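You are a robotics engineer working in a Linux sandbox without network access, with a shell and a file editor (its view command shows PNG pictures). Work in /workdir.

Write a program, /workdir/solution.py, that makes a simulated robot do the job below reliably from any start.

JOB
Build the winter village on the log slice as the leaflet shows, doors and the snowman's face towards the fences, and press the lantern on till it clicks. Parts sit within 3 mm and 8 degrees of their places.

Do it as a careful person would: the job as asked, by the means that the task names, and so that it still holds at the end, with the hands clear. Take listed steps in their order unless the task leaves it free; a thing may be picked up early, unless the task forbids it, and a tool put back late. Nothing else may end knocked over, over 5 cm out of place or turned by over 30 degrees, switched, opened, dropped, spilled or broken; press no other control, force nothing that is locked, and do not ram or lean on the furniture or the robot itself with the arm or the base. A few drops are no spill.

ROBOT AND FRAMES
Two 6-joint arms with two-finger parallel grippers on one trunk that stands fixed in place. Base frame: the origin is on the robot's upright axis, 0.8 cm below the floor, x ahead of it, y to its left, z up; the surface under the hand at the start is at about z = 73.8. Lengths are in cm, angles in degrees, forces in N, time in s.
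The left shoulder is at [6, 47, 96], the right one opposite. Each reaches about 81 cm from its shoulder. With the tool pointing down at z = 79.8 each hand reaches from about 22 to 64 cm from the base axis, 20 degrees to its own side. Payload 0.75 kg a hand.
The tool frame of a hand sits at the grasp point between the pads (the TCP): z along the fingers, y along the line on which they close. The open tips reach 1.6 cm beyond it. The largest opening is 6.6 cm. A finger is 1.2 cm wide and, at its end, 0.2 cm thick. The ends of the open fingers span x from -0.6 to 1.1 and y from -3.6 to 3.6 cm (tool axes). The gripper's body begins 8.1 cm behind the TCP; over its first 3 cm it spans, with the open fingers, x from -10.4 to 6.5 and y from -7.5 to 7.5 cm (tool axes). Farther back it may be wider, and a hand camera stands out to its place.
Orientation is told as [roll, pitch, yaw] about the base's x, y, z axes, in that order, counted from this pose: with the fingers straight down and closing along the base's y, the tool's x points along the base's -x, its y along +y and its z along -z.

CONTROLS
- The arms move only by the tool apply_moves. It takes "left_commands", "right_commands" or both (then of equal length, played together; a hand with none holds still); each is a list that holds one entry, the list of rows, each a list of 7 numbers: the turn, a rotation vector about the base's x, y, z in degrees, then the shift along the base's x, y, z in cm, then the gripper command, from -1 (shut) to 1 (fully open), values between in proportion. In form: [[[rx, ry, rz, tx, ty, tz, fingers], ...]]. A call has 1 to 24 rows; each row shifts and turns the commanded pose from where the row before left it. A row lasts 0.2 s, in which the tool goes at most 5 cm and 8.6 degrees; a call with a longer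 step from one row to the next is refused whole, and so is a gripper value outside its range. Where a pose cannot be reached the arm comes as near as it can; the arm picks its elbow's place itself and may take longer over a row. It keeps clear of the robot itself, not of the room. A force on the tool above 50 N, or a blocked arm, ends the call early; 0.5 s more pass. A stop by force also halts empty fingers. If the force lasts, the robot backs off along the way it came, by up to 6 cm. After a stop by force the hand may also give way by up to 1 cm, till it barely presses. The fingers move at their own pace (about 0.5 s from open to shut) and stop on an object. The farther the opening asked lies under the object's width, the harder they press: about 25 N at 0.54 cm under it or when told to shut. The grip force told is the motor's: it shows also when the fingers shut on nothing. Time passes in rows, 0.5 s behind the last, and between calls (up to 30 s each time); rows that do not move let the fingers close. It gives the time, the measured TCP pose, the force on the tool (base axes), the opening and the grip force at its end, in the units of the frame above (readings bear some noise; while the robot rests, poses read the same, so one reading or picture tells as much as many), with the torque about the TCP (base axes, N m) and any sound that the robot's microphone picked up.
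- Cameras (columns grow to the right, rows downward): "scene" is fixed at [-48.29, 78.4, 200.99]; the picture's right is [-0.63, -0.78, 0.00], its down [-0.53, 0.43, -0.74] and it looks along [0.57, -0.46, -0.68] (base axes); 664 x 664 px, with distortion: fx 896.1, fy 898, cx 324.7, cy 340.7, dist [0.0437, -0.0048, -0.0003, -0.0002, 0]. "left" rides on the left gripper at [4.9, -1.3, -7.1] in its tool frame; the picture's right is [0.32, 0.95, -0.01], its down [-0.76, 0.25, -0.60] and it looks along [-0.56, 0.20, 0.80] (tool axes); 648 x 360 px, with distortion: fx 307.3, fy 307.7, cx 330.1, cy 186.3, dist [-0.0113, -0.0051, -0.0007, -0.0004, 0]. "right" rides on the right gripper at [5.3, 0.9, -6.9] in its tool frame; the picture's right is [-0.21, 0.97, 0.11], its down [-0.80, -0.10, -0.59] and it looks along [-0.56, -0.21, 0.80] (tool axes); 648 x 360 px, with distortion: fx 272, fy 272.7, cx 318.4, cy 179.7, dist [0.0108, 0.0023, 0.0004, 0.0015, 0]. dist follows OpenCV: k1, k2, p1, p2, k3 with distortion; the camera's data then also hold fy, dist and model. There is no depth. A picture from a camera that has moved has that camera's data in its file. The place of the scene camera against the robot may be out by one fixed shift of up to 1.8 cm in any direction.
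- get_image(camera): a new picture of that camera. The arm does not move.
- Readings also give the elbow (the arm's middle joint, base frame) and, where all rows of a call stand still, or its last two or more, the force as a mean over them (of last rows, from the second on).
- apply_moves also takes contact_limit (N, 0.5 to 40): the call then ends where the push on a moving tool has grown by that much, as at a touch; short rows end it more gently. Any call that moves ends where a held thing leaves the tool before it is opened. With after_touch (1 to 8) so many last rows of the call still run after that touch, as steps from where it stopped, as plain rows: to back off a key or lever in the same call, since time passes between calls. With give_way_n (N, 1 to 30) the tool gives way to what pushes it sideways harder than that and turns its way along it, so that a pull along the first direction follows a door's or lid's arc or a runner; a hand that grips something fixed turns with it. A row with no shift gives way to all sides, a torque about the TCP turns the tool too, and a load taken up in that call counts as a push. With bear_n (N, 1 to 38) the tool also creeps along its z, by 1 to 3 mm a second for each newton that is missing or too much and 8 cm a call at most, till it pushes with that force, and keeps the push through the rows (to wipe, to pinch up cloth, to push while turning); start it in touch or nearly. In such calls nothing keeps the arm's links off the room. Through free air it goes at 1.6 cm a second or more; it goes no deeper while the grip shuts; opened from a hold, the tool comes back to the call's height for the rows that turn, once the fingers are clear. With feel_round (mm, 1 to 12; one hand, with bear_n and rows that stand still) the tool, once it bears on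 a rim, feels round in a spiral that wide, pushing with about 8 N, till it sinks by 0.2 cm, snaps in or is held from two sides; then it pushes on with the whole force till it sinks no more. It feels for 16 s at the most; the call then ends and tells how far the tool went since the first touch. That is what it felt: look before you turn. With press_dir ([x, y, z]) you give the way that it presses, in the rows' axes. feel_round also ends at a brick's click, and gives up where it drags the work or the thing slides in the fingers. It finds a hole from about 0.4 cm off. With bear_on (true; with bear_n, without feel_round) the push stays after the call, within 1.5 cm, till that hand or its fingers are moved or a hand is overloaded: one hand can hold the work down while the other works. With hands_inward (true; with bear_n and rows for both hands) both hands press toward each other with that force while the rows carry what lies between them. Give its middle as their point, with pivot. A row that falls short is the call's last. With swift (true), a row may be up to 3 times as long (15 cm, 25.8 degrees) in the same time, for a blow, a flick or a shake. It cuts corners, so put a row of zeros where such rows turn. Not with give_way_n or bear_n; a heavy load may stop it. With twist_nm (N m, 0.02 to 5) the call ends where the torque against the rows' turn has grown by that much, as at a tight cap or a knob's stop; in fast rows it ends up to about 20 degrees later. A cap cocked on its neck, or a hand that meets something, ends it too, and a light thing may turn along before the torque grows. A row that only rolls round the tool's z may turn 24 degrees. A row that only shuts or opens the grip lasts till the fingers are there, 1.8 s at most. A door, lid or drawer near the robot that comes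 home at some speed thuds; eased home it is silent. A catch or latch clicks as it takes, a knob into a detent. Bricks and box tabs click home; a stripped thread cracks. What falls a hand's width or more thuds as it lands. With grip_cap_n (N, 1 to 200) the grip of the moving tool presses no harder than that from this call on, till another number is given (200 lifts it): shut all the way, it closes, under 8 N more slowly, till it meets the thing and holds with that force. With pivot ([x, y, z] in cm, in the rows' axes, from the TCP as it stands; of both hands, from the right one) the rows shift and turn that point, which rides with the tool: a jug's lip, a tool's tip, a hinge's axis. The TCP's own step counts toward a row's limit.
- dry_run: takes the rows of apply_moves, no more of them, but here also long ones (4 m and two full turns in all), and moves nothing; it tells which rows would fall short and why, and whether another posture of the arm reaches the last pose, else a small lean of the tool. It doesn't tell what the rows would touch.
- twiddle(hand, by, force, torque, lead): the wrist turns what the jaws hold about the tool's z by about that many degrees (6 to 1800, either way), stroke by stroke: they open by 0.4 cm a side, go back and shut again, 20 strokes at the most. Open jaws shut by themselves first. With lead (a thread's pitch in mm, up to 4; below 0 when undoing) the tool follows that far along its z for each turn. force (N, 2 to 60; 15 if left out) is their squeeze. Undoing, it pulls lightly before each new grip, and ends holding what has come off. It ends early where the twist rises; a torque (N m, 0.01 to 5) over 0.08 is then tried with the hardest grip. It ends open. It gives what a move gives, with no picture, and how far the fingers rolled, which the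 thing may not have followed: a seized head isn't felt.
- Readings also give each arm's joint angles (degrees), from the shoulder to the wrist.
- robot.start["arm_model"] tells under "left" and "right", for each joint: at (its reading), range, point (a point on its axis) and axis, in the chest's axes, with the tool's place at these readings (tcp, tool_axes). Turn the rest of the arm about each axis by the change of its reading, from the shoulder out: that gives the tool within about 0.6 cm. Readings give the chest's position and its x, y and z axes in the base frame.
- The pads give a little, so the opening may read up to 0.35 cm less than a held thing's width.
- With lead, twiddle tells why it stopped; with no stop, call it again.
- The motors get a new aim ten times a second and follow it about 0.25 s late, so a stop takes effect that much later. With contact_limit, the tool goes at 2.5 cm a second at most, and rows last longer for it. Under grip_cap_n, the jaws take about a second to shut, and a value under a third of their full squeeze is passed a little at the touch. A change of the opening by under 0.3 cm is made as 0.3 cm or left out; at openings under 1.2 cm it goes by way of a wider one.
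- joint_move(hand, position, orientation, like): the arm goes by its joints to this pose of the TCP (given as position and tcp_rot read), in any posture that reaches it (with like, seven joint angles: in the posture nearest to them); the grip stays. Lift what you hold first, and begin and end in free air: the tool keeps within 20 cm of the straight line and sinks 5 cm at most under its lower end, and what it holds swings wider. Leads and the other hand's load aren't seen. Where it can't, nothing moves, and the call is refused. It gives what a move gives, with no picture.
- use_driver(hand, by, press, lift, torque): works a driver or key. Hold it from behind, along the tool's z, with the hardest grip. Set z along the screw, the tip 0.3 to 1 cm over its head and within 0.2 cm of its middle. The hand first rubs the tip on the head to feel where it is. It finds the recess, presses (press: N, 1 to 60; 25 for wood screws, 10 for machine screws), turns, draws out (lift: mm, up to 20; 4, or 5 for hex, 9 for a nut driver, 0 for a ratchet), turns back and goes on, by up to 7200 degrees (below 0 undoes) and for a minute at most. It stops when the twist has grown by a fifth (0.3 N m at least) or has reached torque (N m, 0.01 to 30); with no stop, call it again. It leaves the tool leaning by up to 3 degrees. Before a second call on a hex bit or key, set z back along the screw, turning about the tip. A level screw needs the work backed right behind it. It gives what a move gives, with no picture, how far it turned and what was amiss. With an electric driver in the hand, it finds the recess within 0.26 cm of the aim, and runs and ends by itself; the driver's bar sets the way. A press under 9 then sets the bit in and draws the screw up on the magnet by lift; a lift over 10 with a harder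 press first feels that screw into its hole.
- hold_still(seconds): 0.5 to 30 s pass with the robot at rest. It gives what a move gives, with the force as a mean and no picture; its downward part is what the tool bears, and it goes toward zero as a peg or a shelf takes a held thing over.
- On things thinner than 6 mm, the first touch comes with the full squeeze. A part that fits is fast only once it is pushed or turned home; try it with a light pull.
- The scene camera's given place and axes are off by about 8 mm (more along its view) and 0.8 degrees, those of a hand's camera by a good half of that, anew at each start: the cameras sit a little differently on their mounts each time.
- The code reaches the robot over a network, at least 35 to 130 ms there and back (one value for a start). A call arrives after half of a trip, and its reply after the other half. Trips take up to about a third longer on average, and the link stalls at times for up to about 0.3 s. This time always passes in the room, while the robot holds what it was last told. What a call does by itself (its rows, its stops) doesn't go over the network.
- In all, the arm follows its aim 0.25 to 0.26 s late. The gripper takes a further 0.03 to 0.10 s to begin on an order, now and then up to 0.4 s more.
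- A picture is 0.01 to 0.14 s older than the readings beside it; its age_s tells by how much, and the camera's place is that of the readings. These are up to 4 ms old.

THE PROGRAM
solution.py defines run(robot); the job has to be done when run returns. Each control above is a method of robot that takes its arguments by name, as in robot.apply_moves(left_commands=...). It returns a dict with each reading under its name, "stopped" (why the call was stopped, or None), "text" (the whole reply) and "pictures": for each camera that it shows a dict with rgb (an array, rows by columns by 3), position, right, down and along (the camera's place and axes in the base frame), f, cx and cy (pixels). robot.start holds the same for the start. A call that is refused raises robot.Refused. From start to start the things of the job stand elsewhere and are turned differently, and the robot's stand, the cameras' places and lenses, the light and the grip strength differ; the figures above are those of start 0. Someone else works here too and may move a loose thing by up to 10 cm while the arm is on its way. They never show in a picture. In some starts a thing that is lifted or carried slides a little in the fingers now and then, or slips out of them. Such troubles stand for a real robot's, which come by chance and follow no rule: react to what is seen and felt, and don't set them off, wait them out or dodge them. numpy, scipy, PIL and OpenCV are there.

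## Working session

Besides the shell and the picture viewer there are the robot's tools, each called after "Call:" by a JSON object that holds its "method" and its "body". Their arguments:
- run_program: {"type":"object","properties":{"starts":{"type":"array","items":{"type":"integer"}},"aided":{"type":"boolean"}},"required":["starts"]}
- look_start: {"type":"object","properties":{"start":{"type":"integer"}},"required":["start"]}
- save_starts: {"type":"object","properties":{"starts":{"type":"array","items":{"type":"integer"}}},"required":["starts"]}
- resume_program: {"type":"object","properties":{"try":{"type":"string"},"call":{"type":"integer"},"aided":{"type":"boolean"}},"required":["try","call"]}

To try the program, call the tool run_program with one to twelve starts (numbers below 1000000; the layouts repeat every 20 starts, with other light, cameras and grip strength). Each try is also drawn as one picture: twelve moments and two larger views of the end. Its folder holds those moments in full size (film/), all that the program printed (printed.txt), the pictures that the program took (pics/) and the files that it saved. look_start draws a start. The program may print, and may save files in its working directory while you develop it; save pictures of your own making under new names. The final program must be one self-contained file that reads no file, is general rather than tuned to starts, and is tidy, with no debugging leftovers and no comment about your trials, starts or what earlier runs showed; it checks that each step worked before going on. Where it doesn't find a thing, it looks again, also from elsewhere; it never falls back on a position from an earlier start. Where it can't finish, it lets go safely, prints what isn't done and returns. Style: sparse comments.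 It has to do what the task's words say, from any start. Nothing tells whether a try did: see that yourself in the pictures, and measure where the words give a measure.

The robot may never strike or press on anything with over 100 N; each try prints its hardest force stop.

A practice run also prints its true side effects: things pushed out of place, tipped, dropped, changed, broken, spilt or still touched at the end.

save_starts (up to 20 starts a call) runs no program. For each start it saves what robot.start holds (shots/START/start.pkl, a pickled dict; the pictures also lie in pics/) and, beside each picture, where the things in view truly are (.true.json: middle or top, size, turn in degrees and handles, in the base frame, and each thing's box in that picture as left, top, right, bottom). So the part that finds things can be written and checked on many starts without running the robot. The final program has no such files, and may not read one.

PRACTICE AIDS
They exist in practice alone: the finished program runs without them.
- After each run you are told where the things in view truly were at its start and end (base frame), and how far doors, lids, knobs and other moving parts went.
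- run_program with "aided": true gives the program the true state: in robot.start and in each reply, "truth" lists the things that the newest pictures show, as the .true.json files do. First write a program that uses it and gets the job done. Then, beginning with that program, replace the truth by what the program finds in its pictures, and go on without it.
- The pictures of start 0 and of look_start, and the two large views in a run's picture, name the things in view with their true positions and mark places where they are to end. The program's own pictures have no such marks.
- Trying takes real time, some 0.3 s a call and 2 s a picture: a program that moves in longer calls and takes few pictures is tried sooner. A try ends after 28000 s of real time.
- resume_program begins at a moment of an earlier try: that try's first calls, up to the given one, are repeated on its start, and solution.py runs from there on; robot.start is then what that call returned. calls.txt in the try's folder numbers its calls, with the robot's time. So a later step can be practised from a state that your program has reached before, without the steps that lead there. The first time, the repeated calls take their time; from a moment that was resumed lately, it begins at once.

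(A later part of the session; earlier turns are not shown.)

```bash
cd /workdir && cat dev/src/40_arm.py dev/src/45_site.py
```

```text
# ---------------------------------------------------------------- arms

UPPER_ARM, FOREARM, HAND = np.array([6.0, 0.0, 30.0]), 30.0, 20.0
JOINT_LOW = np.array([-170, -60, 23, -165, 14, -168]) * DEG
JOINT_HIGH = np.array([170, 68.5, 165, 165, 121, 168]) * DEG
WIDEST = 6.6
# spreads of: joint offsets, their growth with load, the shoulder's pose, the camera's mount
ERROR_SPREAD = np.r_[np.array([1, 1, 1.5, 3, 3, 3, .01, .5, .5, .3, .3, .01, .15, .15, .01]) * DEG,
                     [.3] * 3, [.15 * DEG] * 3, [.03] * 3]


def joint_loads(q):
    """Gravity's torque on each joint, as a share of its largest."""
    fore = q[..., 1] + q[..., 2]
    s, c = np.sin(fore), np.cos(fore)
    s3, c3, s4, c4 = np.sin(q[..., 3]), np.cos(q[..., 3]), np.sin(q[..., 4]), np.cos(q[..., 4])
    elbow = 0.8 * s + 0.2 * (s * c4 + c * c3 * s4)
    return np.stack([0 * s, 0.57 * np.sin(q[..., 1] + 0.2) + 0.43 * elbow, elbow,
                     -s * s3 * s4, s * c3 * c4 + c * s4, 0 * s], -1)


def forward(q):
    """Tool pose from the shoulder."""
    return (turn(2, q[..., 0]) @ turn(1, q[..., 1]) @ shift(UPPER_ARM) @ turn(1, q[..., 2])
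            @ shift(FOREARM * UP) @ turn(2, q[..., 3]) @ turn(1, q[..., 4]) @ turn(2, q[..., 5])
            @ shift(HAND * UP))


def backward(T):
    """Joint angles for a tool pose from the shoulder; out of reach the elbow is just past its limit."""
    wrist = T[..., :3, 3] - HAND * T[..., :3, 2]
    upper, crook = length(UPPER_ARM), np.arctan2(UPPER_ARM[0], UPPER_ARM[2])
    bend = np.arccos(np.clip((length(wrist) ** 2 - upper ** 2 - FOREARM ** 2) / (2 * upper * FOREARM), -1, 1))
    bend = np.maximum(bend, JOINT_LOW[2] - crook - 4 * DEG)
    lift = (np.arctan2(length(wrist[..., :2]), wrist[..., 2]) - crook
            - np.arctan2(FOREARM * np.sin(bend), upper + FOREARM * np.cos(bend)))
    waist = np.arctan2(wrist[..., 1], wrist[..., 0])
    M = inverse(turn(2, waist) @ turn(1, lift + bend + crook)) @ T
    return np.stack([waist, lift, bend + crook, np.arctan2(M[..., 1, 2], M[..., 0, 2]),
                     np.arccos(np.clip(M[..., 2, 2], -1, 1)), np.arctan2(M[..., 2, 1], -M[..., 2, 0])], -1)


def tool_pose(position, yaw, lean):
    """The tool pointing down, its fingers swung by lean towards the direction yaw."""
    return shift(position) @ turn(2, yaw) @ turn(1, np.pi - lean)


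class Arm:
    """One arm: its calibration, and moves that allow for the friction in its joints."""

    def __init__(self, robot, name):
        start = robot.start
        self.robot, self.name = robot, name
        self.shoulder = np.add(start['chest position'], start['arm_model'][name]['point'][1])
        self.errors = np.zeros(len(ERROR_SPREAD))
        self.strain = np.zeros(6)
        self.load = self.hold = self.first_hold = None
        self.held_views, self.tables = [], {}
        self.read(start)
        self.opening = self.width
        self.given_mount = inverse(shift(self.shoulder) @ forward(self.q)) @ camera_pose(start['pictures'][name])
        self.fitted_mount = self.given_mount

    def read(self, reply):
        T = shift(reply[self.name + '_position'] - self.shoulder)
        T[:3, :3] = Rotation.from_euler('xyz', reply[self.name + '_tcp_rot'], degrees=True).as_matrix()
        self.q = backward(T @ turn(1, np.pi))
        self.width = reply[self.name + '_gripper_width']
        self.force = np.array(reply.get(self.name + '_mean force', reply[self.name + '_wrist_force']))
        self.reply = reply

    def tool_at(self, q, errors=None):
        e = self.errors if errors is None else errors
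        return shift(self.shoulder) @ motion(e[12:18]) @ forward(q + e[:6] + e[6:12] * joint_loads(q))

    def mount(self, errors=None):
        return self.fitted_mount @ motion((self.errors if errors is None else errors)[18:])

    @property
    def tool(self):
        return self.tool_at(self.q)

    def joints_for(self, T):
        e = self.errors
        q = backward(inverse(shift(self.shoulder) @ motion(e[12:18])) @ T) - e[:6]
        return q - e[6:12] * joint_loads(q)

    def reaches(self, T):
        q = self.joints_for(T)
        return np.all((q > JOINT_LOW) & (q < JOINT_HIGH), -1)

    def bearing(self, point):
        return np.arctan2(point[1] - self.shoulder[1], point[0] - self.shoulder[0])

    @staticmethod
    def play(q):
        """How far each joint's command must lead before the joint moves."""
        return (np.array([.14, .55, .2, .1, .12, .1]) + [0, .82, .2, 0, 0, 0] * abs(joint_loads(q))) * DEG

    @staticmethod
    def sag(q):
        return np.array([0, 2, .45, .35, .3, 0]) * joint_loads(q) * DEG

    def send(self, steps, **options):
        fingers = float(np.clip(2 * self.opening / WIDEST - 1, -1, 1))
        rows = [[*map(float, step[:3] / DEG), *map(float, step[3:]), fingers] for step in steps]
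        self.read(self.robot.apply_moves(**{self.name + '_commands': [rows]}, **options))
        return self.reply

    def follow(self, path, rest=0, touching=False, **options):
        """Goes through the joint angles of path. False if the arm was stopped."""
        before = reached = self.q
        strain = self.strain
        aims = [before + strain - self.sag(before)]
        for q in path:
            moving = abs(q - reached) > 0.02 * DEG + 0.1 * self.play(q) * ((q - reached) * strain < 0)
            strain = np.where(moving, np.sign(q - reached) * self.play(q), strain)
            reached = np.where(moving, q, reached)
            aims.append(reached + strain - self.sag(reached))
        poses, steps = forward(np.array(aims)), []
        for step in change(poses[:-1], poses[1:]):
            count = int(max(length(step[3:]) / 4.9, length(step[:3]) / (8.4 * DEG))) + 1
            steps += [step / count] * count
        steps += [np.zeros(6)] * rest
        for begin in range(0, len(steps), 24):
            if self.send(steps[begin:begin + 24], **options)['stopped']:
                break
        self.strain = strain + reached - self.q
        if self.reply['stopped']:
            self.strain = self.sag(self.q)
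        elif not touching:
            play = self.play(self.q)
            pulled = (self.q - before) * np.sign(strain) > 0.12 * DEG
            self.strain = np.where(pulled, np.sign(strain) * play, np.clip(self.strain, -play, play))
        return not self.reply['stopped']

    def go(self, *goals, pace=2.5, **options):
        """Goes straight through nearby poses."""
        legs = [self.line(a, b, pace) for a, b in zip((self.tool, *goals), goals)]
        return self.follow(np.concatenate(legs), **options)

    def lean_on(self, more):
        """Winds the joints' commands further against what the hand bears on."""
        before = self.q
        aim = before + self.strain - self.sag(before)
        self.send([change(forward(aim), forward(aim + more)) / 2] * 2 + [np.zeros(6)] * 2)
        self.strain = self.sag(self.q) if self.reply['stopped'] else self.strain + more + before - self.q

    def line(self, start, goal, pace=3.0):
        """Joint angles along the straight way between two poses."""
        whole = change(start, goal)
        count = int(max(length(whole[3:]) / pace, length(whole[:3]) / (1.6 * pace * DEG))) + 1
        return self.joints_for(nudged(start, np.arange(1, count + 1)[:, None] / count * whole))

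    def sweep(self, start, goal):
        """Joint angles along a way on which the joints turn evenly and the height changes evenly."""
        a, b = self.joints_for(start), self.joints_for(goal)
        share = np.linspace(0, 1, 301)
        path = a + share[:, None] * (b - a)
        poses = self.tool_at(path)
        poses[:, 2, 3] = np.maximum(poses[:, 2, 3], start[2, 3] + share * (goal[2, 3] - start[2, 3]))
        path = self.joints_for(poses)
        steps = change(poses[:-1], poses[1:])
        rows = np.r_[0, np.cumsum(np.maximum(length(steps[:, 3:]) / 4, length(steps[:, :3]) / (7.5 * DEG)))]
        marks = np.linspace(min(0.3, rows[-1]), rows[-1], int(rows[-1]) + 2)
        return np.stack([np.interp(marks, rows, joint) for joint in path.T], 1)

    def set_fingers(self, opening, rows=3, **options):
        self.opening = opening
        self.send(np.zeros((rows, 6)), **options)

    def look(self):
        picture = self.robot.get_image(camera=self.name)['pictures'][self.name]
        self.q = backward(shift(-self.shoulder) @ camera_pose(picture) @ inverse(self.given_mount))
        view = View(picture, self.tool @ self.mount())
        view.q, view.width, view.tool, view.arm = self.q, self.width, self.tool, self
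        view.clear[view.cover([carried(self.tool, corners) for corners in fingers(self.width)]) > 0] = 0
        return view


# ---------------------------------------------------------------- the work place

def hand_points(width):
    """Points on the underside of a hand, in the tool's frame."""
    shares = np.r_[0, .07, .15, .25:1.01:.125][:, None, None]
    tip = (FINGER_TIP[:4] + shares * (FINGER_TIP[4:] - FINGER_TIP[:4])).reshape(-1, 2, 3)
    finger = np.concatenate([*tip, tip.mean(1), FINGER_ROOT]) + [0, width / 2, 0]
    return np.concatenate([finger, finger * [1, -1, 1],
                           grid(np.linspace(-3.3, 3.5, 4), np.linspace(-7.8, 7.8, 9), [-7.7]),
                           grid([-3.3, 3.5], np.linspace(-7.8, 7.8, 9), [-12.5]),
                           grid([3.5, 6.8], [-2.7, -.9, .9, 2.7], [-5.3, -8.5]),
                           grid(np.linspace(-12.8, -5, 5), [-2.8, -.9, .9, 2.8], [-9.5]),
                           grid([-12.8], [-2.8, 0, 2.8], [-13, -17]),
                           grid([-4, 4], [-3.3, 0, 3.3], [-15, -18, -21, -24])])


class Relief:
    """A map of the heights of things, each given by its corners."""
    CELL, CORNER = 0.2, np.array([0, -80])

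    def __init__(self, hulls):
        heights = np.zeros((800, 500), np.float32)
        for corners in sorted(hulls, key=lambda corners: corners[:, 2].max()):
            outline = cv2.convexHull(np.int32(np.rint((corners[:, :2] - self.CORNER) / self.CELL)))
            cv2.fillConvexPoly(heights, outline, float(corners[:, 2].max()))
        self.maps = {0: heights}

    def height(self, points, margin=0):
        """The greatest height within margin of each point."""
        cells = round(margin / self.CELL)
        if cells not in self.maps:
            self.maps[cells] = cv2.dilate(self.maps[0], cv2.getStructuringElement(cv2.MORPH_ELLIPSE, (2 * cells + 1,) * 2))
        return sample(self.maps[cells], (points[..., :2] - self.CORNER) / self.CELL, cv2.INTER_NEAREST)

    def gap(self, points, margin):
        return np.min(points[..., 2] - self.height(points, margin), -1)


ROUND = 24
LEANS = np.arange(-175, 181, 5) * DEG
TIP = np.array([0.43, 0, 1.6])


def grip(height, width, yaw=0, bite=0.0, span=0.0, cost=0.0):
    """A hold at a height on a part's axis; the fingertips reach bite beyond it and must clear span."""
    grasps = tool_pose(height * UP, yaw * DEG, LEANS) @ shift(bite * UP - TIP)
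    return grasps, width, max(span, width), cost


class Kind:
    """How a sort of part is recognised, held and joined.

    turns: how often its outline repeats round its axis; joint: size and depth of what fits together;
    mark: two points on the door or nose, the distance to its surroundings, the colours that set it off.
    """

    def __init__(self, turns, joint, *grips, mark=None, sure=0.24):
        self.turns = turn(2, np.arange(turns) * 2 * np.pi / turns)
        self.round = turns == ROUND
        self.joint, self.depth, self.mark, self.sure = np.array(joint[:2]), joint[2], mark, sure
        grasps, self.widths, self.spans, self.costs = map(np.array, zip(*grips))
        self.grasps = self.turns[:, None, None] @ grasps


def door(x, y):
    return [x, y, .9], [x, y, 1.7], .85, [-1, 0, 0]


NOSE = [0, -1.35, 1.45], [0, -1.7, 1.45], .55, [1, 0, -1]
KINDS = {
    'cottage': Kind(2, (4.2, 3.2, .8), grip(2.3, 3.2), grip(2.3, 4.2, 90, cost=.3), mark=door(.82, -1.62)),
    'blue roof': Kind(2, (3, 1.6, .7), grip(.55, 4.4, bite=.15), grip(.9, 5.6, 90)),
    'brown roof': Kind(2, (2.2, 1.2, .7), grip(.55, 4, bite=.15, cost=1.5), grip(.9, 4.8, 90)),
    'spire': Kind(ROUND, (1, 1, .7), grip(.65, 2.9, bite=.2)),
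    'tower': Kind(4, (2.8, 2.8, .8), grip(4, 2.8), grip(6.3, 2.8, cost=1), mark=door(0, -1.42)),
    'church': Kind(2, (5, 3.6, .8), grip(2.5, 3.6), grip(2.5, 5, 90, cost=.5), mark=door(0, -1.82)),
    'snowman body': Kind(ROUND, (2.6, 2.6, .8), grip(2.37, 3.4, bite=.7)),
    'snowman head': Kind(ROUND, (.8, .8, .7), grip(1.4, 2.4, bite=.6), mark=NOSE),
    'fence': Kind(2, (5.6, 1.4, .8), grip(3, .6, bite=.6, span=1.4), grip(3, 5.6, 90, bite=.3, cost=2)),
    'spruce': Kind(ROUND, (2.4, 2.4, .8), grip(1.6, 2.45, span=3.1), grip(2.95, 2.65, bite=.9, span=3.1, cost=1), sure=.14),
    'fir': Kind(ROUND, (3, 3, .8), grip(3.2, 3.55, bite=1, span=4), sure=.14),
    'lamp post': Kind(ROUND, (2.1, 2.1, .8), grip(2.6, 1.2, span=1.6), grip(4, 1.2, span=1.6, cost=1), sure=.17),
    'lantern': Kind(ROUND, (.6, .6, .78), grip(.85, 1.6, bite=.25, span=1.9)),
    'hat': Kind(ROUND, (.6, .6, .59), grip(1.05, 1.6, bite=.25, span=1.8)),
}


class Part:
    def __init__(self, name, pose):
        self.name, self.shape, self.kind, self.pose = name, SHAPES[name], KINDS[name], pose

    @property
    def middle(self):
        return carried(self.pose, self.shape.middle[None])[0]

    @property
    def top(self):
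        return carried(self.pose, self.shape.corners)[:, 2].max()

    def hulls(self):
        return [carried(self.pose, solid.corners) for solid in self.shape.solids]


class Place:
    """Where a part belongs: on the slice or on the part in another place.

    side is the way along the slice's x on which a neighbour stands close.
    """

    def __init__(self, name, offset, base=None, side=0):
        self.name, self.offset, self.base, self.side, self.part = name, shift(offset), base, side, None

    def pose(self, S):
        if self.base is None:
            return S @ self.offset
        T = self.base.pose(S) @ self.offset
        if self.base.part:
            T[:2, 3] = (self.base.part.pose @ self.offset)[:2, 3]
        return T


def leaflet():
    """The places in the leaflet's order."""
    tower, church, cottage, *fences = ([x, y, RECESS] for x, y, _, _ in RECESSES)
    *trees, post, body = ([x, y, RECESS] for x, y, _ in BORES)
    cottage, church, tower = Place('cottage', cottage), Place('church', church, side=-1), Place('tower', tower, side=1)
    body, post = Place('snowman body', body), Place('lamp post', post)
    head = Place('snowman head', 4 * UP, body)
    return [*(Place('fence', spot) for spot in fences), cottage, church, tower,
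            Place('brown roof', 3.8 * UP, cottage), Place('blue roof', 4.4 * UP, church, side=-1), Place('spire', 8.5 * UP, tower),
            body, head, Place('hat', 2.48 * UP, head), post, Place('lantern', 5.82 * UP, post),
            *(Place(name, spot) for name, spot in zip(['fir', 'fir', 'spruce', 'spruce'], trees))]


class Site:
    """The arms and what is known of the things on the table."""

    def __init__(self, robot):
        self.robot = robot
        self.arms = [Arm(robot, name) for name in ('left', 'right')]
        self.places, self.parts, self.busy = leaflet(), [], None
        scene = View(robot.start['pictures']['scene'])
        S = fit_slice([scene], search_slice(scene, 76.8), firmness(1, 10, 3, .5), [5, 3, 2, 2])[0]
        self.slice = shift(S[:3, 3]) @ turn(2, heading(S))
        self.mat = find_mat([scene], self.slice)

    def ground(self):
        long, wide = MAT_HALF
        return [grid([0, 100], [-80, 80], [self.slice[2, 3] + TABLE]),
                carried(self.mat, grid([-long, long], [-wide, wide], [0])),
                carried(self.slice, SLICE_POINTS * [1.045, 1.055, 1])]

    def relief(self, *without):
        """All that a hand must stay clear of; the leaflet rises behind the mat."""
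        long, wide = MAT_HALF
        hulls = self.ground() + [grid([0, 18], [-80, 80], [87])]
        hulls += [carried(self.mat, grid([-80, 80], [wide + behind, 90], [1.7 * behind - 2])) for behind in range(2, 18)]
        if len(self.parts) < len(self.places):
            hulls.append(carried(self.mat, grid([-long - 6, long + 6], [-wide - 6, wide], [9.5])))
        return Relief(hulls + [hull for part in self.parts if part not in without for hull in part.hulls()])

    def hiding(self, view, part):
        """The view without the things that stand before a part."""
        eye = view.pose[:3, 3]
        return view.without([hull for other in self.parts if other is not part for hull in other.hulls()
                             if length(hull.mean(0) - eye) < length(part.middle - eye)])

    def move_slice(self, S):
        for part in self.parts:
            on_it = length(carried(inverse(self.slice), part.middle[None])[0, :2] / [16.5, 12]) < 1
            if on_it and all(part is not arm.load for arm in self.arms):
                part.pose = S @ inverse(self.slice) @ part.pose
        self.slice = S

    def track_slice(self, views):
        """Follows small shifts of the slice. Gives the share of its edges met."""
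        views = [view.without([hull for part in self.parts for hull in part.hulls()]) for view in views]
        level = shift([*self.slice[:2, 3], self.mat[2, 3] - MAT]) @ turn(2, heading(self.slice))
        S, _, met = max((fit_slice(views, level, firmness(.1, 1, .2, .06), reaches)
                         for reaches in ([4, 3, 2, 2], [12, 8, 5, 3, 2, 2])), key=lambda found: found[2])
        note('   slice %.2f' % met, change(self.slice, S) / ([DEG] * 3 + [.1] * 3))
        if met > 0.45:
            self.move_slice(S)
        return met

    def travel(self, arm, goal):
        """Goes up, across and down to goal. The other arm makes way first."""
        if self.busy not in (None, arm):
            self.park(self.busy)
        self.busy = arm
        relief, points = self.relief(arm.load), hand_points(max(arm.width, arm.opening))
        if arm.load:
            points = np.r_[points, carried(arm.hold, arm.load.shape.skin[:150])]
        start = arm.tool
        for level in min(start[2, 3], goal[2, 3]) + np.arange(0, 30):
            a, b = (raised(T, max(level - T[2, 3], 0)) for T in (start, goal))
            across = arm.sweep(a, b)
            if relief.gap(carried(arm.tool_at(across), points), 2.4).min() > 1.5:
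                break
        return arm.follow(np.r_[arm.line(start, a), across, arm.line(b, goal)], rest=1)

    def park(self, arm):
        self.travel(arm, tool_pose(arm.shoulder + [24, 3 * np.sign(arm.shoulder[1]), 8], 0, 0))
        self.busy = None

    def viewpoint(self, arm, target, distance, yaw, lean):
        """The free pose nearest to the wish from which the camera has target beside the fingers."""
        wish = [distance, arm.bearing(target) + yaw * DEG * np.sign(arm.shoulder[1]), lean * DEG]
        options = wish + grid(np.arange(-4, 17, 2), np.arange(-60, 61, 15) * DEG, np.arange(-30, 46, 5) * DEG)
        poses = tool_pose(np.zeros(3), options[:, 1], options[:, 2])
        ahead = carried(arm.mount(), options[:, :1] * unit(np.array([0, -0.3, 1])))
        poses[:, :3, 3] = target - carried(poses, ahead[:, None])[:, 0]
        poses = poses[np.argsort(length((options - wish) / [4, 25 * DEG, 10 * DEG]))]
        poses = poses[arm.reaches(poses) & (poses[:, 0, 3] > 21)]
        poses = poses[self.relief().gap(carried(poses, hand_points(WIDEST)), 2.4) > 2]
        return poses[0] if len(poses) else None

    def look_at(self, arm, target, *wish):
        pose = self.viewpoint(arm, target, *wish)
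        if pose is None:
            return None
        arm.opening = WIDEST
        self.travel(arm, pose)
        return arm.look()


# ---------------------------------------------------------------- calibration

def fit_mount(arm):
    """Finds where the camera sits on the hand from how it sees the fingers."""
    views = []
    for opening in (4, WIDEST):
        arm.set_fingers(opening)
        view = arm.look()
        view.pose, view.clear = arm.given_mount, view.frame
        views.append(view)
    fits = [fit(views, finger_edges, shift(-ahead * arm.given_mount[:3, 2]), firmness(1, 1, .8, .8),
                [30, 20, 10, 6, 4, 2, 2], np.eye(4), PALENESS) for ahead in (-1, 0, 1, 1.8)]
    arm.fitted_mount = inverse(max(fits, key=lambda found: found[2])[0]) @ arm.given_mount


def solve_errors(site, sights):
    """The arms' errors and the slice's pose that agree best with all sightings of the slice."""
    spread = np.r_[ERROR_SPREAD, ERROR_SPREAD, 1e-4, 1e-4, .1, 3, 3, 3]

    def residuals(x):
        out = [x / spread]
        for arm, errors in zip(site.arms, x[:-6].reshape(2, -1)):
            if sights[arm]:
                q, seen, weight = map(np.array, zip(*sights[arm]))
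                miss = change(nudged(site.slice, x[-6:]), arm.tool_at(q, errors) @ arm.mount(errors) @ seen)
                out.append((weight @ miss[..., None]).ravel())
        return np.concatenate(out)

    x = least_squares(residuals, np.r_[site.arms[0].errors, site.arms[1].errors, np.zeros(6)], spread, 3)
    site.arms[0].errors, site.arms[1].errors = x[:-6].reshape(2, -1)
    S = nudged(site.slice, x[-6:] * [0, 0, 1, 1, 1, 1])
    site.slice, site.mat = S, S @ inverse(site.slice) @ site.mat


def calibrate(site):
    wishes = [(30, 0, 0), (28, 45, -10), (24, 100, 0), (26, 140, -10), (24, 40, 30),
              (24, 0, 35), (24, -45, 20), (26, -100, -5), (22, -20, -15)]
    sights = {arm: [] for arm in site.arms}
    site.park(site.arms[1])
    for arm in site.arms:
        site.travel(arm, site.viewpoint(arm, site.slice[:3, 3], *wishes[0]))
        fit_mount(arm)
        for wish in wishes:
            view = site.look_at(arm, site.slice[:3, 3], *wish)
            if view is None:
                continue
            S, information, met = find_slice(view, site.slice)
            if met > 0.55:
                weight = np.linalg.inv(np.linalg.inv(information) + np.linalg.inv(firmness(.08, .08, .04, .04)))
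                sights[arm].append((view.q, inverse(view.pose) @ S, np.linalg.cholesky(weight).T))
                solve_errors(site, sights)
        note(arm.name, len(sights[arm]), arm.errors[:6] / DEG, site.slice[:3, 3], heading(site.slice) / DEG)
        if len(sights[arm]) < 4:
            raise Unfinished('the log slice was not seen well enough')
```

```bash
cd /workdir && cat dev/src/50_survey.py dev/src/55_plan.py
```

```text
# ---------------------------------------------------------------- looking for parts

@functools.cache
def rests(name):
    """The attitudes in which a part can lie on a level spot, upright first, each at many headings."""
    shape, kind = SHAPES[name], KINDS[name]
    planes = ConvexHull(shape.corners).equations
    centre = shape.skin[:, 2].mean() * UP
    heights = -planes @ np.r_[centre, 1]
    feet = centre + heights[:, None] * planes[:, :3]
    steady = np.max(feet @ planes[:, :3].T + planes[:, 3], 1) < 1e-3
    alike = np.eye(4)[None] if kind.round and kind.mark else kind.turns
    downs, found = [-UP, UP], [turn(2, np.arange(0, 360 / len(kind.turns), 22.5) * DEG)]
    if name == 'hat':
        found.append(raised(turn(0, np.pi), shape.high[2])[None])
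    for index in sorted(np.flatnonzero(steady), key=heights.__getitem__):
        down = planes[index, :3]
        if np.max(carried(alike, down[None]) @ np.transpose(downs)) < 0.9:
            downs.append(down)
            tipped = motion([*unit(np.cross(down, -UP)) * np.arccos(-down[2]), 0, 0, heights[index]]) @ shift(-centre)
            found.append(turn(2, np.arange(0, 360, 22.5) * DEG) @ tipped)
    return found


def colour_code(site, views):
    for view in views:
        view.encode(site.slice, site.mat)
        view.tables = view.arm.tables
    return views


def look_over_mat(site):
    views = []
    for arm in site.arms[::-1]:
        side = -np.sign(arm.shoulder[1])
        for x, y, *wish in [(27, 8, 24, -110, 0), (27, -8, 22, -120, 10), (31, -10, 22, -45, 20), (27, 8, 22, -45, 20),
                            (27, 0, 28, 0, -15), (27, 8, 22, 30, 20), (27, -8, 22, 30, 20), (14, -11, 22, 45, -15),
                            (14, -11, 22, 130, 5), (31, -10, 22, 120, 10), (27, 8, 24, 110, 0)]:
            views.append(site.look_at(arm, carried(site.mat, np.array([[side * x, y, 2]]))[0], *wish))
    return colour_code(site, [view for view in views if view])


def look_around(site, target, wishes):
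    """Views of a spot from the arm that is at work, or else from the nearer one."""
    arm = min(site.arms, key=lambda arm: length(target - arm.shoulder) - 12 * (arm is site.busy))
    return colour_code(site, [view for view in (site.look_at(arm, target, *wish) for wish in wishes) if view])


def face_front(site, part, views):
    """Turns a part's pose to where its door or nose is seen. False if that is not clear."""
    if not part.kind.mark:
        return True
    first, last, aside, colours = part.kind.mark
    points = np.linspace(first, last, 5) + np.array([0, -aside, aside])[:, None, None] * [1, 0, 0]
    totals, counts = np.full(len(part.kind.turns), 0.4), np.full(len(part.kind.turns), 2.0)
    for view in (site.hiding(view, part) for view in views):
        for index, T in enumerate(part.pose @ part.kind.turns):
            eye = carried(inverse(T), view.pose[None, :3, 3])[0]
            pixels = view.pixels(carried(T, points))
            seen = sample(view.clear, pixels).all(0) & ~part.shape.hides(eye, points[0])
            seen &= length(pixels[1] - pixels[2]) > 6
            if part.kind.round or unit(eye - first)[1] < -0.2:
                tone = np.log(sample(view.smooth, pixels) + 15) @ colours
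                totals[index] += np.clip(tone[0] - tone[1:].max(0), -0.1, 0.7)[seen].sum()
                counts[index] += seen.sum()
    scores = totals / counts
    best = part.kind.turns[scores.argmax()]
    part.pose = part.pose @ best
    lead = scores.max() - scores[abs(wrap(heading(part.kind.turns) - heading(best))) > 40 * DEG].max()
    note('   front', part.name, 'lead', lead, scores.max())
    return lead > 0.15


def likeliest(site, name, views, spots, lying):
    """The best pose of a part on one of the spots, and its score against a sure one."""
    others = Relief([hull for part in site.parts for hull in part.hulls()])
    spots = spots[others.height(spots, 0.8) == 0]
    spots[:, 2] = Relief(site.ground()).height(spots)
    found = [(0, None)]
    for attitudes in rests(name)[:None if lying else 1]:
        found += candidates(views, SHAPES[name], spots, attitudes)
    if name == 'lamp post':
        found += candidates(views, SHAPES[name], spots + RECESS * UP, rests(name)[0])
    score, T = max(found, key=lambda candidate: candidate[0])
    return T, score / KINDS[name].sure


ALL_ROUND = [(17, -110, 5), (17, -40, 20), (20, 0, -15), (17, 40, 20), (17, 115, 5)]


def search_near(site, name, middle, span):
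    """Looks closely round a spot. Gives the part if it is there."""
    views = look_around(site, middle, [(distance + span / 2, yaw, lean) for distance, yaw, lean in ALL_ROUND])
    if not views:
        return None
    steps = np.arange(-span, span, 0.7)
    T, score = likeliest(site, name, views, middle + grid(steps, steps, [0]), True)
    note('  search', name, span, score, T is not None and (T[:3, 3], T[2, 2]))
    if score < 0.4:
        return None
    part = Part(name, T)
    if span > 4 and (score < 1 or length(part.middle - middle) > 8 or T[2, 2] < 0.9 or not face_front(site, part, views)):
        return search_near(site, name, part.middle, 4)
    face_front(site, part, views)
    part.pose = fit(views, part.shape.edges, part.pose, firmness(.3 if T[2, 2] > .9 else 5, 10, .3, .1), [3, 2, 2])[0]
    return part if score > 0.7 else None


def search_mat(site, name, views):
    """Finds a part anywhere on or beside the mat."""
    spots = carried(site.mat, grid(np.arange(-48, 48, .7), np.arange(-24, 20, .7), [0]))
    for lying in (False, True, True):
        T, score = likeliest(site, name, views, spots, lying)
        note('  found', name, score, T is not None and T[:3, 3])
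        if T is None:
            continue
        part = Part(name, T)
        if score > 1 and not lying and face_front(site, part, best_views(views, part.middle, 12)):
            return part
        spots = spots[length(spots[:, :2] - part.middle[:2]) > 3]
        part = search_near(site, name, part.middle, 4)
        if part:
            return part
    return None


def survey(site):
    views = look_over_mat(site)
    site.mat = find_mat(views[::2], site.slice)
    colour_code(site, views)
    for arm in site.arms:
        arm.tables[None] = paint_table([view for view in views if view.arm is arm])
    for name in sorted((place.name for place in site.places), key=list(KINDS).index):
        part = search_mat(site, name, views) or search_mat(site, name, look_over_mat(site))
        if part:
            site.parts.append(part)


def track(site, part, views, prior):
    """Fits a part near its known pose. False if it is not there."""
    views = [site.hiding(view, part) for view in views]
    starts = [part.pose, slide_to_edges(views, part.shape, part.pose, 0.4)]
    T, _, met = max((fit(views, part.shape.edges, start, prior, [5, 3, 2, 2], part.pose) for start in starts),
                    key=lambda found: found[2])
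    score = judge(views[-1:], part.shape, T) / part.kind.sure
    note('   track', part.name, 'met %.2f score %.2f' % (met, score), change(part.pose, T) / ([DEG] * 3 + [.1] * 3))
    if score > 0.5:
        part.pose = T
    return score > 0.5


def find_again(site, part):
    """Looks for a part that is not where it was, in ever wider circles."""
    site.parts.remove(part)
    middle = np.r_[part.middle[:2], site.slice[2, 3]]
    found = search_near(site, part.name, middle, 16) or search_mat(site, part.name, look_over_mat(site))
    if found is None:
        raise Unfinished(f'the {part.name} cannot be found')
    part.pose = found.pose
    site.parts.append(part)


# ---------------------------------------------------------------- planning

@functools.cache
def own_costs(name):
    """Cost of each grasp of a part as such; the hand must not meet the part anywhere else."""
    shape, kind = SHAPES[name], KINDS[name]
    costs = np.zeros(kind.grasps.shape[:3]) + kind.costs[:, None]
    for hold, width in enumerate(kind.widths):
        points = hand_points(width)
        distance = shape.distance(carried(kind.grasps[0, hold], points)) - np.where(points[:, 2] < -5, 0.4, -0.15)
        costs[:, hold, distance.min(-1) < 0] = 0 if name == 'snowman head' else np.inf
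    if name == 'snowman head':
        beside_nose = abs(kind.turns[:, 0, 0])
        costs += np.where(beside_nose > 0.75, np.inf, 2 * beside_nose ** 2)[:, None, None]
    return costs


def grasp_costs(arm, relief, name, pose):
    """Cost of each grasp by which an arm might hold a part at a pose: by turn, grip and lean."""
    kind = KINDS[name]
    tools = pose @ kind.grasps
    slant = np.arccos(np.clip(-tools[..., 2, 2], -1, 1))
    costs = own_costs(name) + (slant / (22 * DEG)) ** 2 + np.maximum(tools[..., 2, 0], 0)
    costs[(slant > 72 * DEG) | (abs(tools[..., 2, 1]) > 0.16)] = np.inf
    for hold, span in enumerate(kind.spans):
        usable = np.isfinite(costs[:, hold])
        T = tools[:, hold][usable]
        usable[usable] = arm.reaches(T) & arm.reaches(raised(T, 7))
        costs[:, hold][~usable] = np.inf
        T = tools[:, hold][usable]
        points = carried(T, hand_points(min(span + 1.4, WIDEST)))
        sight = carried(T, np.linspace(TIP, arm.mount()[:3, 3], 9)[2:])
        q = arm.joints_for(T)
        tight = np.maximum(1 - np.minimum(q - JOINT_LOW, JOINT_HIGH - q) / (20 * DEG), 0)
        costs[:, hold][usable] += (np.where(relief.gap(points, 0.2) < 0.03, np.inf, 0) + 3 * (relief.gap(points, 0.6) < 0.03)
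                                   + (relief.gap(points, 1.4) < 0.03) + 2 * (relief.gap(sight, 0.6) < 0) + 2 * np.sum(tight ** 2, 1))
    return costs


def entries(arm, place, pose):
    """The ways in which a part may slide into its place, each with the tilt that lowers its leading corner."""
    kind = KINDS[place.name]
    outward = unit((pose[:3, 3] - arm.shoulder) @ pose[:3, :2])
    if kind.round:
        ways = turn(2, np.array([30, -60, 120, -150]) * DEG)[:, :2, :2] @ outward
        tilts = ways * 4 * DEG * (place.base is None)
    else:
        ways = grid([place.side] if place.side else [-1, 1], [-1, 1])
        ways = ways[np.argsort(-ways @ outward)]
        tilts = ways * np.clip(0.15 / kind.joint, 3 * DEG, 6 * DEG)
    return [(np.r_[way, 0], np.r_[-tilt[1], tilt[0], 0]) for way, tilt in zip(ways, tilts)]


def entry_costs(arm, relief, place, S):
    """Cost of each grasp for each of the entries."""
    pose, depth = place.pose(S), KINDS[place.name].depth
    tilted = [grasp_costs(arm, relief, place.name, pose @ motion([*tilt, 0, 0, depth])) + 0.7 * rank
              for rank, (_, tilt) in enumerate(entries(arm, place, pose))]
    return (grasp_costs(arm, relief, place.name, pose) + tilted) / 2


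def free_spots(site, relief, part, place):
    """Level spots, clear of other things, on the way from a part to its place."""
    spots = carried(site.mat, grid(np.arange(-35, 35.1, 0.5), np.arange(-13, 13.1, 0.5), [0]))
    spots[:, 2] = Relief(site.ground()).height(spots)
    edges = Relief(list(carried(site.slice, SLICE_POINTS)[:, None]) + [site.post_hole])
    room = np.sum([relief.height(spots, margin) < spots[:, 2] + 0.1 for margin in (3.8, 5, 6.4)], 0)
    free = (room > 0) & (edges.height(spots, 2.2) == 0)
    detour = length(spots - part.middle) + length(spots - place.pose(site.slice)[:3, 3]) - 8 * room
    return spots[free][peaks(spots[free], -detour[free], 7, 7)]


Move = collections.namedtuple('Move', 'cost arm grasp grip turned rest entries')


def plan(site, part, place):
    """The first move of the cheapest way to its place; where need be, the part rests in between."""
    kind, relief = part.kind, site.relief(part)

    def costs_at(pose):
        return np.array([grasp_costs(arm, relief, part.name, pose) for arm in site.arms])

    def best_turn(costs):
        return costs if kind.mark else costs.min(-3, keepdims=True)

    start = costs_at(part.pose)
    by_entry = np.array([entry_costs(arm, relief, place, site.slice) for arm in site.arms])
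    stops, costs, onward = [None], [by_entry.min(1)], np.zeros(1)
    upright = part.pose[2, 2] > 0.9
    if not upright or np.min(start + best_turn(costs[0])) > 9:
        attitudes = np.concatenate([turn(2, np.arange(0, 360 if kind.mark else 360 / len(kind.turns), 30) * DEG)]
                                   + [headings[::2] for headings in rests(part.name)[1:] if not upright])
        stops += [shift(spot) @ attitude for spot in free_spots(site, relief, part, place) for attitude in attitudes]
        costs += [costs_at(pose) for pose in stops[1:]]
        ends = best_turn(np.array(costs)).reshape(len(stops), -1)
        onward = np.r_[0, np.full(len(stops) - 1, np.inf)]
        for _ in range(3):
            onward[1:] = 5 + np.min(ends[1:] + np.min(ends + onward[:, None], 0), 1)
        onward[0] = 0 if upright else 15
    totals = start + best_turn(np.array(costs)) + onward[:, None, None, None, None]
    stop, arm, side, hold, lean = np.unravel_index(totals.argmin(), totals.shape)
    last = side if kind.mark else costs[stop][arm, :, hold, lean].argmin()
    ways, ranks = entries(site.arms[arm], place, place.pose(site.slice)), by_entry[arm, :, last, hold, lean]
    ways = [ways[index] for index in np.argsort(ranks) if ranks[index] < ranks.min() + 4]
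    return Move(totals.min(), site.arms[arm], kind.grasps[side, hold, lean], hold, kind.turns[last - side], stops[stop], ways)
```

```bash
cd /workdir && cat dev/src/60_handle.py dev/rec.py dev/u1.py dev/replay.py
```

```text
# ---------------------------------------------------------------- handling

def withdraw(arm, part, opening):
    """Opens the fingers and lifts them clear of the part."""
    arm.set_fingers(min(opening, WIDEST))
    arm.load = None
    arm.go(raised(arm.tool, 1), raised(arm.tool, max(part.top + 3 - arm.tool[2, 3], 2)), pace=1.5)


def still_holds(arm):
    if arm.reply['stopped']:
        arm.set_fingers(0)
    arm.load.pose = arm.tool @ arm.hold
    return arm.width > 0.2


def fit_hold(arm, view):
    """Follows how the held part sits in the fingers; it may have slid or swung between them."""
    shape, view = arm.load.shape, view.from_tool()
    firm = np.diag(np.array([.6 * DEG, .6 * DEG, .8 * DEG, .03, .04, .02]) ** -2)
    loose = np.diag(np.array([2 * DEG, 10 * DEG, 2 * DEG, .3, .06, .3]) ** -2)
    hold = fit(arm.held_views[-3:] + [view], shape.edges, arm.hold, firm, [4, 3, 2], arm.first_hold)[0]
    met = fit([view], shape.edges, hold, firm, [2])[2]
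    slid, _, slid_met = fit([view], shape.edges, hold, loose, [12, 8, 6, 4, 3, 2])
    note('   hold met %.2f slid %.2f' % (met, slid_met), change(arm.first_hold, hold) / ([DEG] * 3 + [.1] * 3), change(hold, slid) / ([DEG] * 3 + [.1] * 3))
    if slid_met > met + 0.12:
        note('  SLID')
        arm.first_hold, arm.held_views, hold = slid, [], slid
    arm.held_views.append(view)
    arm.hold = hold
    arm.load.pose = arm.tool @ hold


def pick(site, part, move):
    arm, kind = move.arm, part.kind
    arm.opening = min(kind.spans[move.grip] + 1.8, WIDEST)
    grasp = move.grasp
    above = max(part.top + 3 - (part.pose @ grasp)[2, 3], 5)
    site.travel(arm, raised(part.pose @ grasp, above))
    views = []
    for height in (2, 0.05, None):
        views += colour_code(site, [arm.look()])
        before = part.pose
        if not track(site, part, views, firmness(.3, 3, .15, .05)):
            withdraw(arm, part, arm.opening)
            return False
        if kind.round:
            grasp = turn(2, -heading(inverse(before) @ part.pose)) @ grasp
        if height:
            arm.go(raised(part.pose @ grasp, height + 0.5), raised(part.pose @ grasp, height), pace=1.2, rest=1)
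    miss = change(arm.tool, part.pose @ grasp)[3:]
    if length(miss) > 0.17:
        arm.go(part.pose @ grasp, rest=1)
    hold = inverse(arm.tool) @ part.pose
    arm.set_fingers(0, 4)
    note('  gripped', arm.width, 'miss', miss * 10, change(arm.tool, part.pose @ grasp)[3:] * 10)
    if abs(arm.width + 0.1 - kind.widths[move.grip]) > 0.45:
        withdraw(arm, part, kind.spans[move.grip] + 1.8)
        return False
    # the pads centre the part and square it up
    off = change(np.eye(4), shift(-TIP) @ hold @ grasp @ shift(TIP)) * [0, 1, kind.round, 1, 0, 1]
    arm.hold = arm.first_hold = shift(TIP) @ motion(off) @ shift(-TIP) @ inverse(grasp)
    arm.load, arm.held_views = part, []
    arm.go(raised(arm.tool, 1.2), pace=0.6) and arm.go(raised(arm.tool, 2.5), pace=1.3)
    if still_holds(arm):
        fit_hold(arm, arm.look())
    return still_holds(arm)


def set_down(site, move):
    """Rests the held part on a free spot."""
    arm, pose = move.arm, move.rest @ move.turned
    site.travel(arm, raised(pose, 2.5) @ inverse(arm.hold))
    for height in (0.6, -0.1):
        if not still_holds(arm):
            return False
        fit_hold(arm, arm.look())
        arm.go(raised(pose, height) @ inverse(arm.hold), pace=0.4, rest=1, touching=height < 0)
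    return still_holds(arm)


def insert(site, place, move, attempt):
    """One try at putting the held part home: a corner first, sideways to the walls, then down."""
    arm, kind = move.arm, move.arm.load.kind
    way, tilt = move.entries[attempt // 2 % len(move.entries)]
    inset = 0.16 + 0.03 * min(attempt, 3) if tilt.any() else 0

    def aim(height, back, tilted=1):
        near = motion([*tilted * tilt, *(kind.depth + height) * UP - back * way])
        return place.pose(site.slice) @ near @ move.turned @ inverse(arm.hold)

    def offset():
        return (inverse(place.pose(site.slice)) @ arm.tool @ arm.hold)[:3, 3] - kind.depth * UP

    if attempt == 0:
        site.travel(arm, aim(4, inset + 0.6))
    else:
        arm.go(raised(arm.tool, 1.2), aim(3, inset + 0.5), pace=1)
    views = []
    for height, back in ((1.5, 0.25), (0.5, 0.04), (None, 0)):
        if not still_holds(arm):
            return False
        views += colour_code(site, [arm.look()])
        fit_hold(arm, views[-1])
        views[-1] = views[-1].without(arm.load.hulls())
        site.track_slice(views[-2:])
        if height:
            arm.go(aim(height, inset + back), pace=0.6, rest=1)
    note('  at mouth', (offset() + inset * way) * 10, 'way', way[:2], change(aim(0, 0), arm.tool)[:3] / DEG)
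    arm.go(aim(-0.1, inset), aim(-0.15, -inset), aim(-0.45, -inset), pace=0.12, rest=1, touching=True)
    note('  slid in', offset() * 10, arm.force)
    if offset()[2] > -0.25:
        circle = [aim(-0.4, -inset / 2) @ arm.hold @ motion([0, 0, 0.025 * np.sin(1.5 * a), *0.2 * turn(2, a)[:2, 0], 0]) @ inverse(arm.hold)
                  for a in np.arange(1, 13) * np.pi / 4]
        arm.go(*circle, aim(-0.45, 0), pace=0.5, rest=1, touching=True)
        note('  wiggled', offset() * 10, arm.force)
    if offset()[2] > -0.25 or not still_holds(arm):
        return False
    arm.go(aim(-kind.depth - 0.25, 0, 0), pace=0.4, rest=1, touching=True)
    note('  down', (offset() + kind.depth * UP) * 10, arm.force)
    return still_holds(arm) and offset()[2] < 0.22 - kind.depth


def press_home(site, arm, place):
    """Presses the held lantern straight down, harder step by step, till it clicks."""
    goal = place.pose(site.slice)
    for step in range(14):
        rates = change(arm.tool @ arm.hold, arm.tool_at(arm.q + 1e-4 * np.eye(6)) @ arm.hold).T * 1e4
        miss = np.r_[np.cross((arm.tool @ arm.hold)[:3, 2], UP), goal[:2, 3] - (arm.tool @ arm.hold)[:2, 3], 0]
        push = -0.35 * rates[5] * [1, 1, 1, 1, 1, 0] / (rates[5] @ rates[5])
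        arm.lean_on(push + 0.6 * np.linalg.solve(rates, miss))
        note('  press', (inverse(goal) @ arm.tool @ arm.hold)[:3, 3] * 10, miss[:2] / DEG, arm.force, arm.width)
        if 'click' in arm.reply['text'] or arm.reply['stopped']:
            break
    return 'click' in arm.reply['text']


def sits(site, place, part):
    """Whether the part's known pose is that of its place."""
    miss = inverse(place.pose(site.slice)) @ part.pose
    period = 2 * np.pi / (1 if part.kind.mark else len(part.kind.turns))
    turned = 0 if part.kind.round and not part.kind.mark else abs(wrap(heading(miss), period))
    note('  sits', part.name, miss[:3, 3] * 10, 'tilt', np.arccos(min(miss[2, 2], 1)) / DEG, 'turned', turned / DEG)
    return length(miss[:3, 3]) < 0.22 and miss[2, 2] > np.cos(5 * DEG) and turned < 6 * DEG


def check(site, part):
    """Looks at a part that was just put down."""
    views = look_around(site, part.middle, [(17, -35, 15), (17, 45, 15)])
    site.track_slice(views)
    if not track(site, part, views, firmness(2, 5, .15, .15)):
        find_again(site, part)


def assemble(site, place):
    loose = [part for part in site.parts if part.name == place.name and all(part is not other.part for other in site.places)]
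    if not loose:
        raise Unfinished(f'no {place.name} was found')
    part = min(loose, key=lambda part: length(part.middle - place.pose(site.slice)[:3, 3]))
    for _ in range(4):
        move = plan(site, part, place)
        arm = move.arm
        note('PLAN', part.name, arm.name, 'cost', move.cost, 'grip', move.grip, 'lean', np.arcsin(-move.grasp[2, 0]) / DEG, 'rest' if move.rest is not None else '')
        if not np.isfinite(move.cost):
            raise Unfinished(f'the {part.name} cannot be brought to its place')
        done = False
        if pick(site, part, move):
            if move.rest is not None:
                done = set_down(site, move)
            for attempt in range(5 * (move.rest is None)):
                done = insert(site, place, move, attempt)
                if place.name == 'lantern' and still_holds(arm) and (inverse(place.pose(site.slice)) @ part.pose)[2, 3] < 0.55:
                    done = press_home(site, arm, place)
                if done or not still_holds(arm):
                    note(' RESULT', part.name, done, 'attempt', attempt)
                    break
        if arm.load:
            withdraw(arm, part, part.kind.spans[move.grip] + 1.2)
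        if done:
            check(site, part)
        else:
            find_again(site, part)
        if sits(site, place, part):
            place.part = part
            return
    raise Unfinished(f'the {part.name} does not go into its place')


def run(robot):
    site = Site(robot)
    calibrate(site)
    survey(site)
    site.post_hole = next(part.hulls()[0] for part in site.parts if part.name == 'lamp post')
    for place in site.places:
        try:
            if place.base is None or place.base.part:
                assemble(site, place)
        except Unfinished as reason:
            note('UNFINISHED', reason)
    site.park(site.busy)
    print('not done:', [place.name for place in site.places if not place.part])


import pickle as _pickle, time as _time, os as _os
cv2.setNumThreads(1)
class Recorder:
    def __init__(s, robot):
        s.r = robot; s.start = robot.start; s.Refused = robot.Refused; s.n = 0; s.truth = {}
        s.f = open('log.pkl', 'wb'); _pickle.dump(('start', {}, robot.start), s.f); s.t = 0
    def __getattr__(s, name):
        def call(**k):
            try:
                o = getattr(s.r, name)(**k)
            except s.Refused as e:
                _pickle.dump((name, k, str(e)), s.f); s.n += 1; note('REFUSED', e); raise
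            _pickle.dump((name, k, o), s.f); s.f.flush(); s.n += 1; s.t = o.get('time_s', s.t); s.last = o
            extra = [l for l in o['text'].split('\n') if not l.startswith(('left_', 'right_', 'time_s', 'chest', 'taken')) and 'allow a turn' not in l and 'stops so far' not in l]
            if extra: note('  SAYS', ' | '.join(extra))
            return o
        return call
_R = None; _N = None
def note(*a):
    global _N
    if _N is None: _N = open('notes.txt', 'w')
    with np.printoptions(precision=2, suppress=True, linewidth=200):
        print('%4d %5.0f %4.0f' % (_R.n, _R.t, _time.process_time()), *[('%.2f' % x if isinstance(x, (float, np.floating)) else x) for x in a], file=_N, flush=True)
_run = run
def run(robot):
    global _R
    _R = Recorder(robot)
    try:
        _run(_R)
    except Exception:
        import traceback; note(traceback.format_exc()); print('CRASH')
import pickle, numpy as np, cv2, glob, json, sys, time
np.set_printoptions(precision=2,suppress=True,linewidth=190)
def loadlog(run):
    out=[]
    with open(f'/workdir/runs/{run}/log.pkl','rb') as f:
        while True:
            try: out.append(pickle.load(f))
            except Exception: break
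    return out
def mont(ims,n,fn='/workdir/tmp/a.jpg'):
    ims=[np.uint8(np.clip(i,0,255)) for i in ims]
    while len(ims)%n: ims.append(np.zeros_like(ims[0]))
    cv2.imwrite(fn,np.vstack([np.hstack(ims[i:i+n]) for i in range(0,len(ims),n)])[...,::-1],[cv2.IMWRITE_JPEG_QUALITY,92])
def loadall(fn):
    out=[]
    with open(fn,'rb') as f:
        while True:
            try: out.append(pickle.load(f))
            except Exception: break
    return out
def asview(d):
    v=View.__new__(View); v.__dict__.update(d); v.clear=v.frame.copy(); v.K=np.array([[v.focal[0],0,v.middle[0]],[0,v.focal[1],v.middle[1]],[0,0,1]]); v.smooth=cv2.GaussianBlur(np.float32(v.rgb),(0,0),.7); return v
def crop(v,c,half,size=320,gamma=.8):
    p=v.pixels(c); h=half*v.focal[0]/((c-v.pose[:3,3])@v.pose[:3,2]); k=size/2/h
    A=np.array([[-k,0,size/2+k*p[0]],[0,-k,size/2+k*p[1]]])
    return cv2.warpAffine(np.uint8(255*(v.rgb/255.)**gamma),A,(size,size),flags=cv2.INTER_CUBIC),A
for f in sorted(glob.glob('/workdir/dev/src/*.py')): exec(compile(open(f).read(),f,'exec'))
NAMES={'white church':'church','white tower':'tower','red cottage':'cottage','blue church roof':'blue roof','brown cottage roof':'brown roof','blue spire':'spire','tall green fir':'fir','small teal spruce':'spruce','snowman body':'snowman body','snowman head':'snowman head','top hat':'hat','lamp post':'lamp post','short picket fence':'fence','yellow lantern':'lantern'}
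def overlay(v,sh,T,size=300,zoom=1.1,draw=True,gamma=.8):
    H=sh.corners[:,2].max(); im,A=crop(v,carried(T,np.array([[0,0,H/2]]))[0],length(sh.corners-[0,0,H/2]).max()*zoom,size,gamma)
    if draw:
        for q in v.pixels(sh.edges(v,T)[0])@A[:,:2].T+A[:,2]: cv2.circle(im,tuple(np.rint(q).astype(int).tolist()),0,(255,0,255))
    return im
def loadset(run):
    S,parts,V=pickle.load(open(f'tmp/set_{run}.pkl','rb')); V=[asview(d) for d in V]
    for v in V: v.encode(S)
    for f in {v.focal[0] for v in V}:
        U=[v for v in V if v.focal[0]==f]; tb=paint_table(U)
        for v in U: v.table=tb
    return S,parts,V
def note(*a): print(*a)
class R: pass
def truth_of(s):
    out=[]
    for f in glob.glob(f'shots/{s%20}/pics/*.true.json'):
        j=json.load(open(f))
        for t in (j if isinstance(j,list) else j['things']):
            if not any(u['name']==t['name'] and length(np.subtract(u['centre'],t['centre']))<1 for u in out): out.append(t)
    return out
def loadviews(run):
    S,V=pickle.load(open(f'runs/{run}/views.pkl','rb')); V=[asview(d) for d in V]; s=int(run.split('start')[1])
    r=R(); r.start=pickle.load(open(f'shots/{s%20}/start.pkl','rb')); site=Site.__new__(Site); site.arms=[Arm(r,n) for n in('left','right')]; site.slice=S; site.parts=[]
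    for v in V: v.arm=site.arms[v.arm=='right']
    site.views=V; site.mat=find_mat(V[::2],S); colour_code(site,V)
    tr=truth_of(s); lg=tr[0]; G=S@inverse(shift([*lg['centre'][:2],lg['foot_top_z'][1]])@turn(2,lg['yaw']*DEG))
    parts=[(NAMES[t['name']],G@shift([*t['centre'][:2],t['foot_top_z'][0]])@turn(2,t['yaw']*DEG)@shift([0,.36*('head' in t['name']),0])) for t in tr if t['name'] in NAMES]
    return site,parts,V
class FakeArm: pass
def loadsnaps(run):
    S=loadall(f'runs/{run}/snaps.pkl'); tb=pickle.load(open(f'runs/{run}/tables.pkl','rb')); arms={}
    for n in tb: a=arms[n]=FakeArm(); a.name=n; a.tables={None:tb[n]}; a.load=None
    for s in S: s['A']=arms[s['arm']]
    return {s['n']:s for s in S}
def snapview(s):
    if 'v' not in s:
        v=s['v']=asview(s['view']); v.clear=s['view']['clear']; v.arm=s['A']; v.encode(s['slice'],s['mat']); v.tables=v.arm.tables
    return s['v']
def snapsite(s):
    site=Site.__new__(Site); site.slice,site.mat=s['slice'],s['mat']; site.parts=[Part(*p) for p in s['parts']]; site.places=leaflet(); site.arms=[]; return site
def sub(f,a,b):
    f=glob.glob('/workdir/dev/src/'+f+'*')[0]; s=open(f).read(); assert s.count(a)==1,(f,a,s.count(a)); open(f,'w').write(s.replace(a,b))
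def topview(site,k=5,tag=''):
    im=np.full((85*k,130*k,3),255,np.uint8); P=lambda p:np.int32(np.c_[(65-p[:,1])*k,(85-p[:,0])*k])
    for h,c in [(h,(0,150,0)) for h in site.ground()[1:]]+[(np.concatenate(p.hulls()),(200,0,0)) for p in site.parts]: cv2.polylines(im,[cv2.convexHull(P(h))],True,c)
    for p in site.parts: cv2.putText(im,p.name.split()[-1][:4],tuple(P(p.middle[None])[0].tolist()),0,.38,(0,0,0))
    for q in P(carried(site.slice,SLICE_POINTS)): cv2.circle(im,tuple(q.tolist()),0,(0,0,0))
    for a in site.arms:
        c=tuple(P(a.shoulder[None])[0].tolist()); cv2.circle(im,c,4,(0,0,255)); cv2.circle(im,c,60*k,(150,150,255))
    cv2.putText(im,str(tag),(5,20),0,.7,(0,0,0))
    return im
"""python3 dev/replay.py RUN: replays the run's own solution.py on its log and dumps snapshots (snaps.pkl)."""
import sys, pickle, numpy as np, os, inspect
run=sys.argv[1]; os.chdir(f'/workdir/runs/{run}')
src=open('solution.py').read().split('import pickle as _pickle')[0]
G={'__name__':'sol','note':lambda *a:None}; exec(compile(src,'solution.py','exec'),G)
f=open('log.pkl','rb'); out=open('snaps.pkl','wb')
class Refused(Exception): pass
class Rb:
    Refused=Refused; n=0
    def __init__(s): s.start=pickle.load(f)[2]
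    def __getattr__(s,name):
        def call(**k):
            nm,kk,o=pickle.load(f); Rb.n+=1; assert nm==name,(Rb.n,nm,name); Rb.last=o
            if isinstance(o,str): raise Refused(o)
            return o
        return call
SITE=[]
_init=G['Site'].__init__
def init(s,r): SITE.append(s); _init(s,r)
G['Site'].__init__=init
_look=G['Arm'].look
def look(a):
    v=_look(a); s=SITE[0]; st=inspect.stack(0)
    part=next((fr.frame.f_locals['part'] for fr in st if fr.function=='assemble' and 'part' in fr.frame.f_locals),None)
    pickle.dump(dict(n=Rb.n,arm=a.name,where=[fr.function for fr in st[1:-2]],view={k:getattr(v,k) for k in('focal','middle','rgb','frame','clear','pose','q','width','tool')},
        hold=a.hold,load=a.load and s.parts.index(a.load) if a.load in s.parts else None,part=s.parts.index(part) if part in s.parts else None,slice=s.slice,mat=s.mat,parts=[(p.name,p.pose) for p in s.parts],truth=Rb.last.get('truth'),
        cal=(a.errors,a.fitted_mount,a.given_mount,a.strain,a.shoulder)),out)
    return v
G['Arm'].look=look
try: G['run'](Rb())
except EOFError: pass
pickle.dump({a.name:a.tables.get(None) for a in SITE[0].arms},open('tables.pkl','wb'))
print(run,Rb.n)
```

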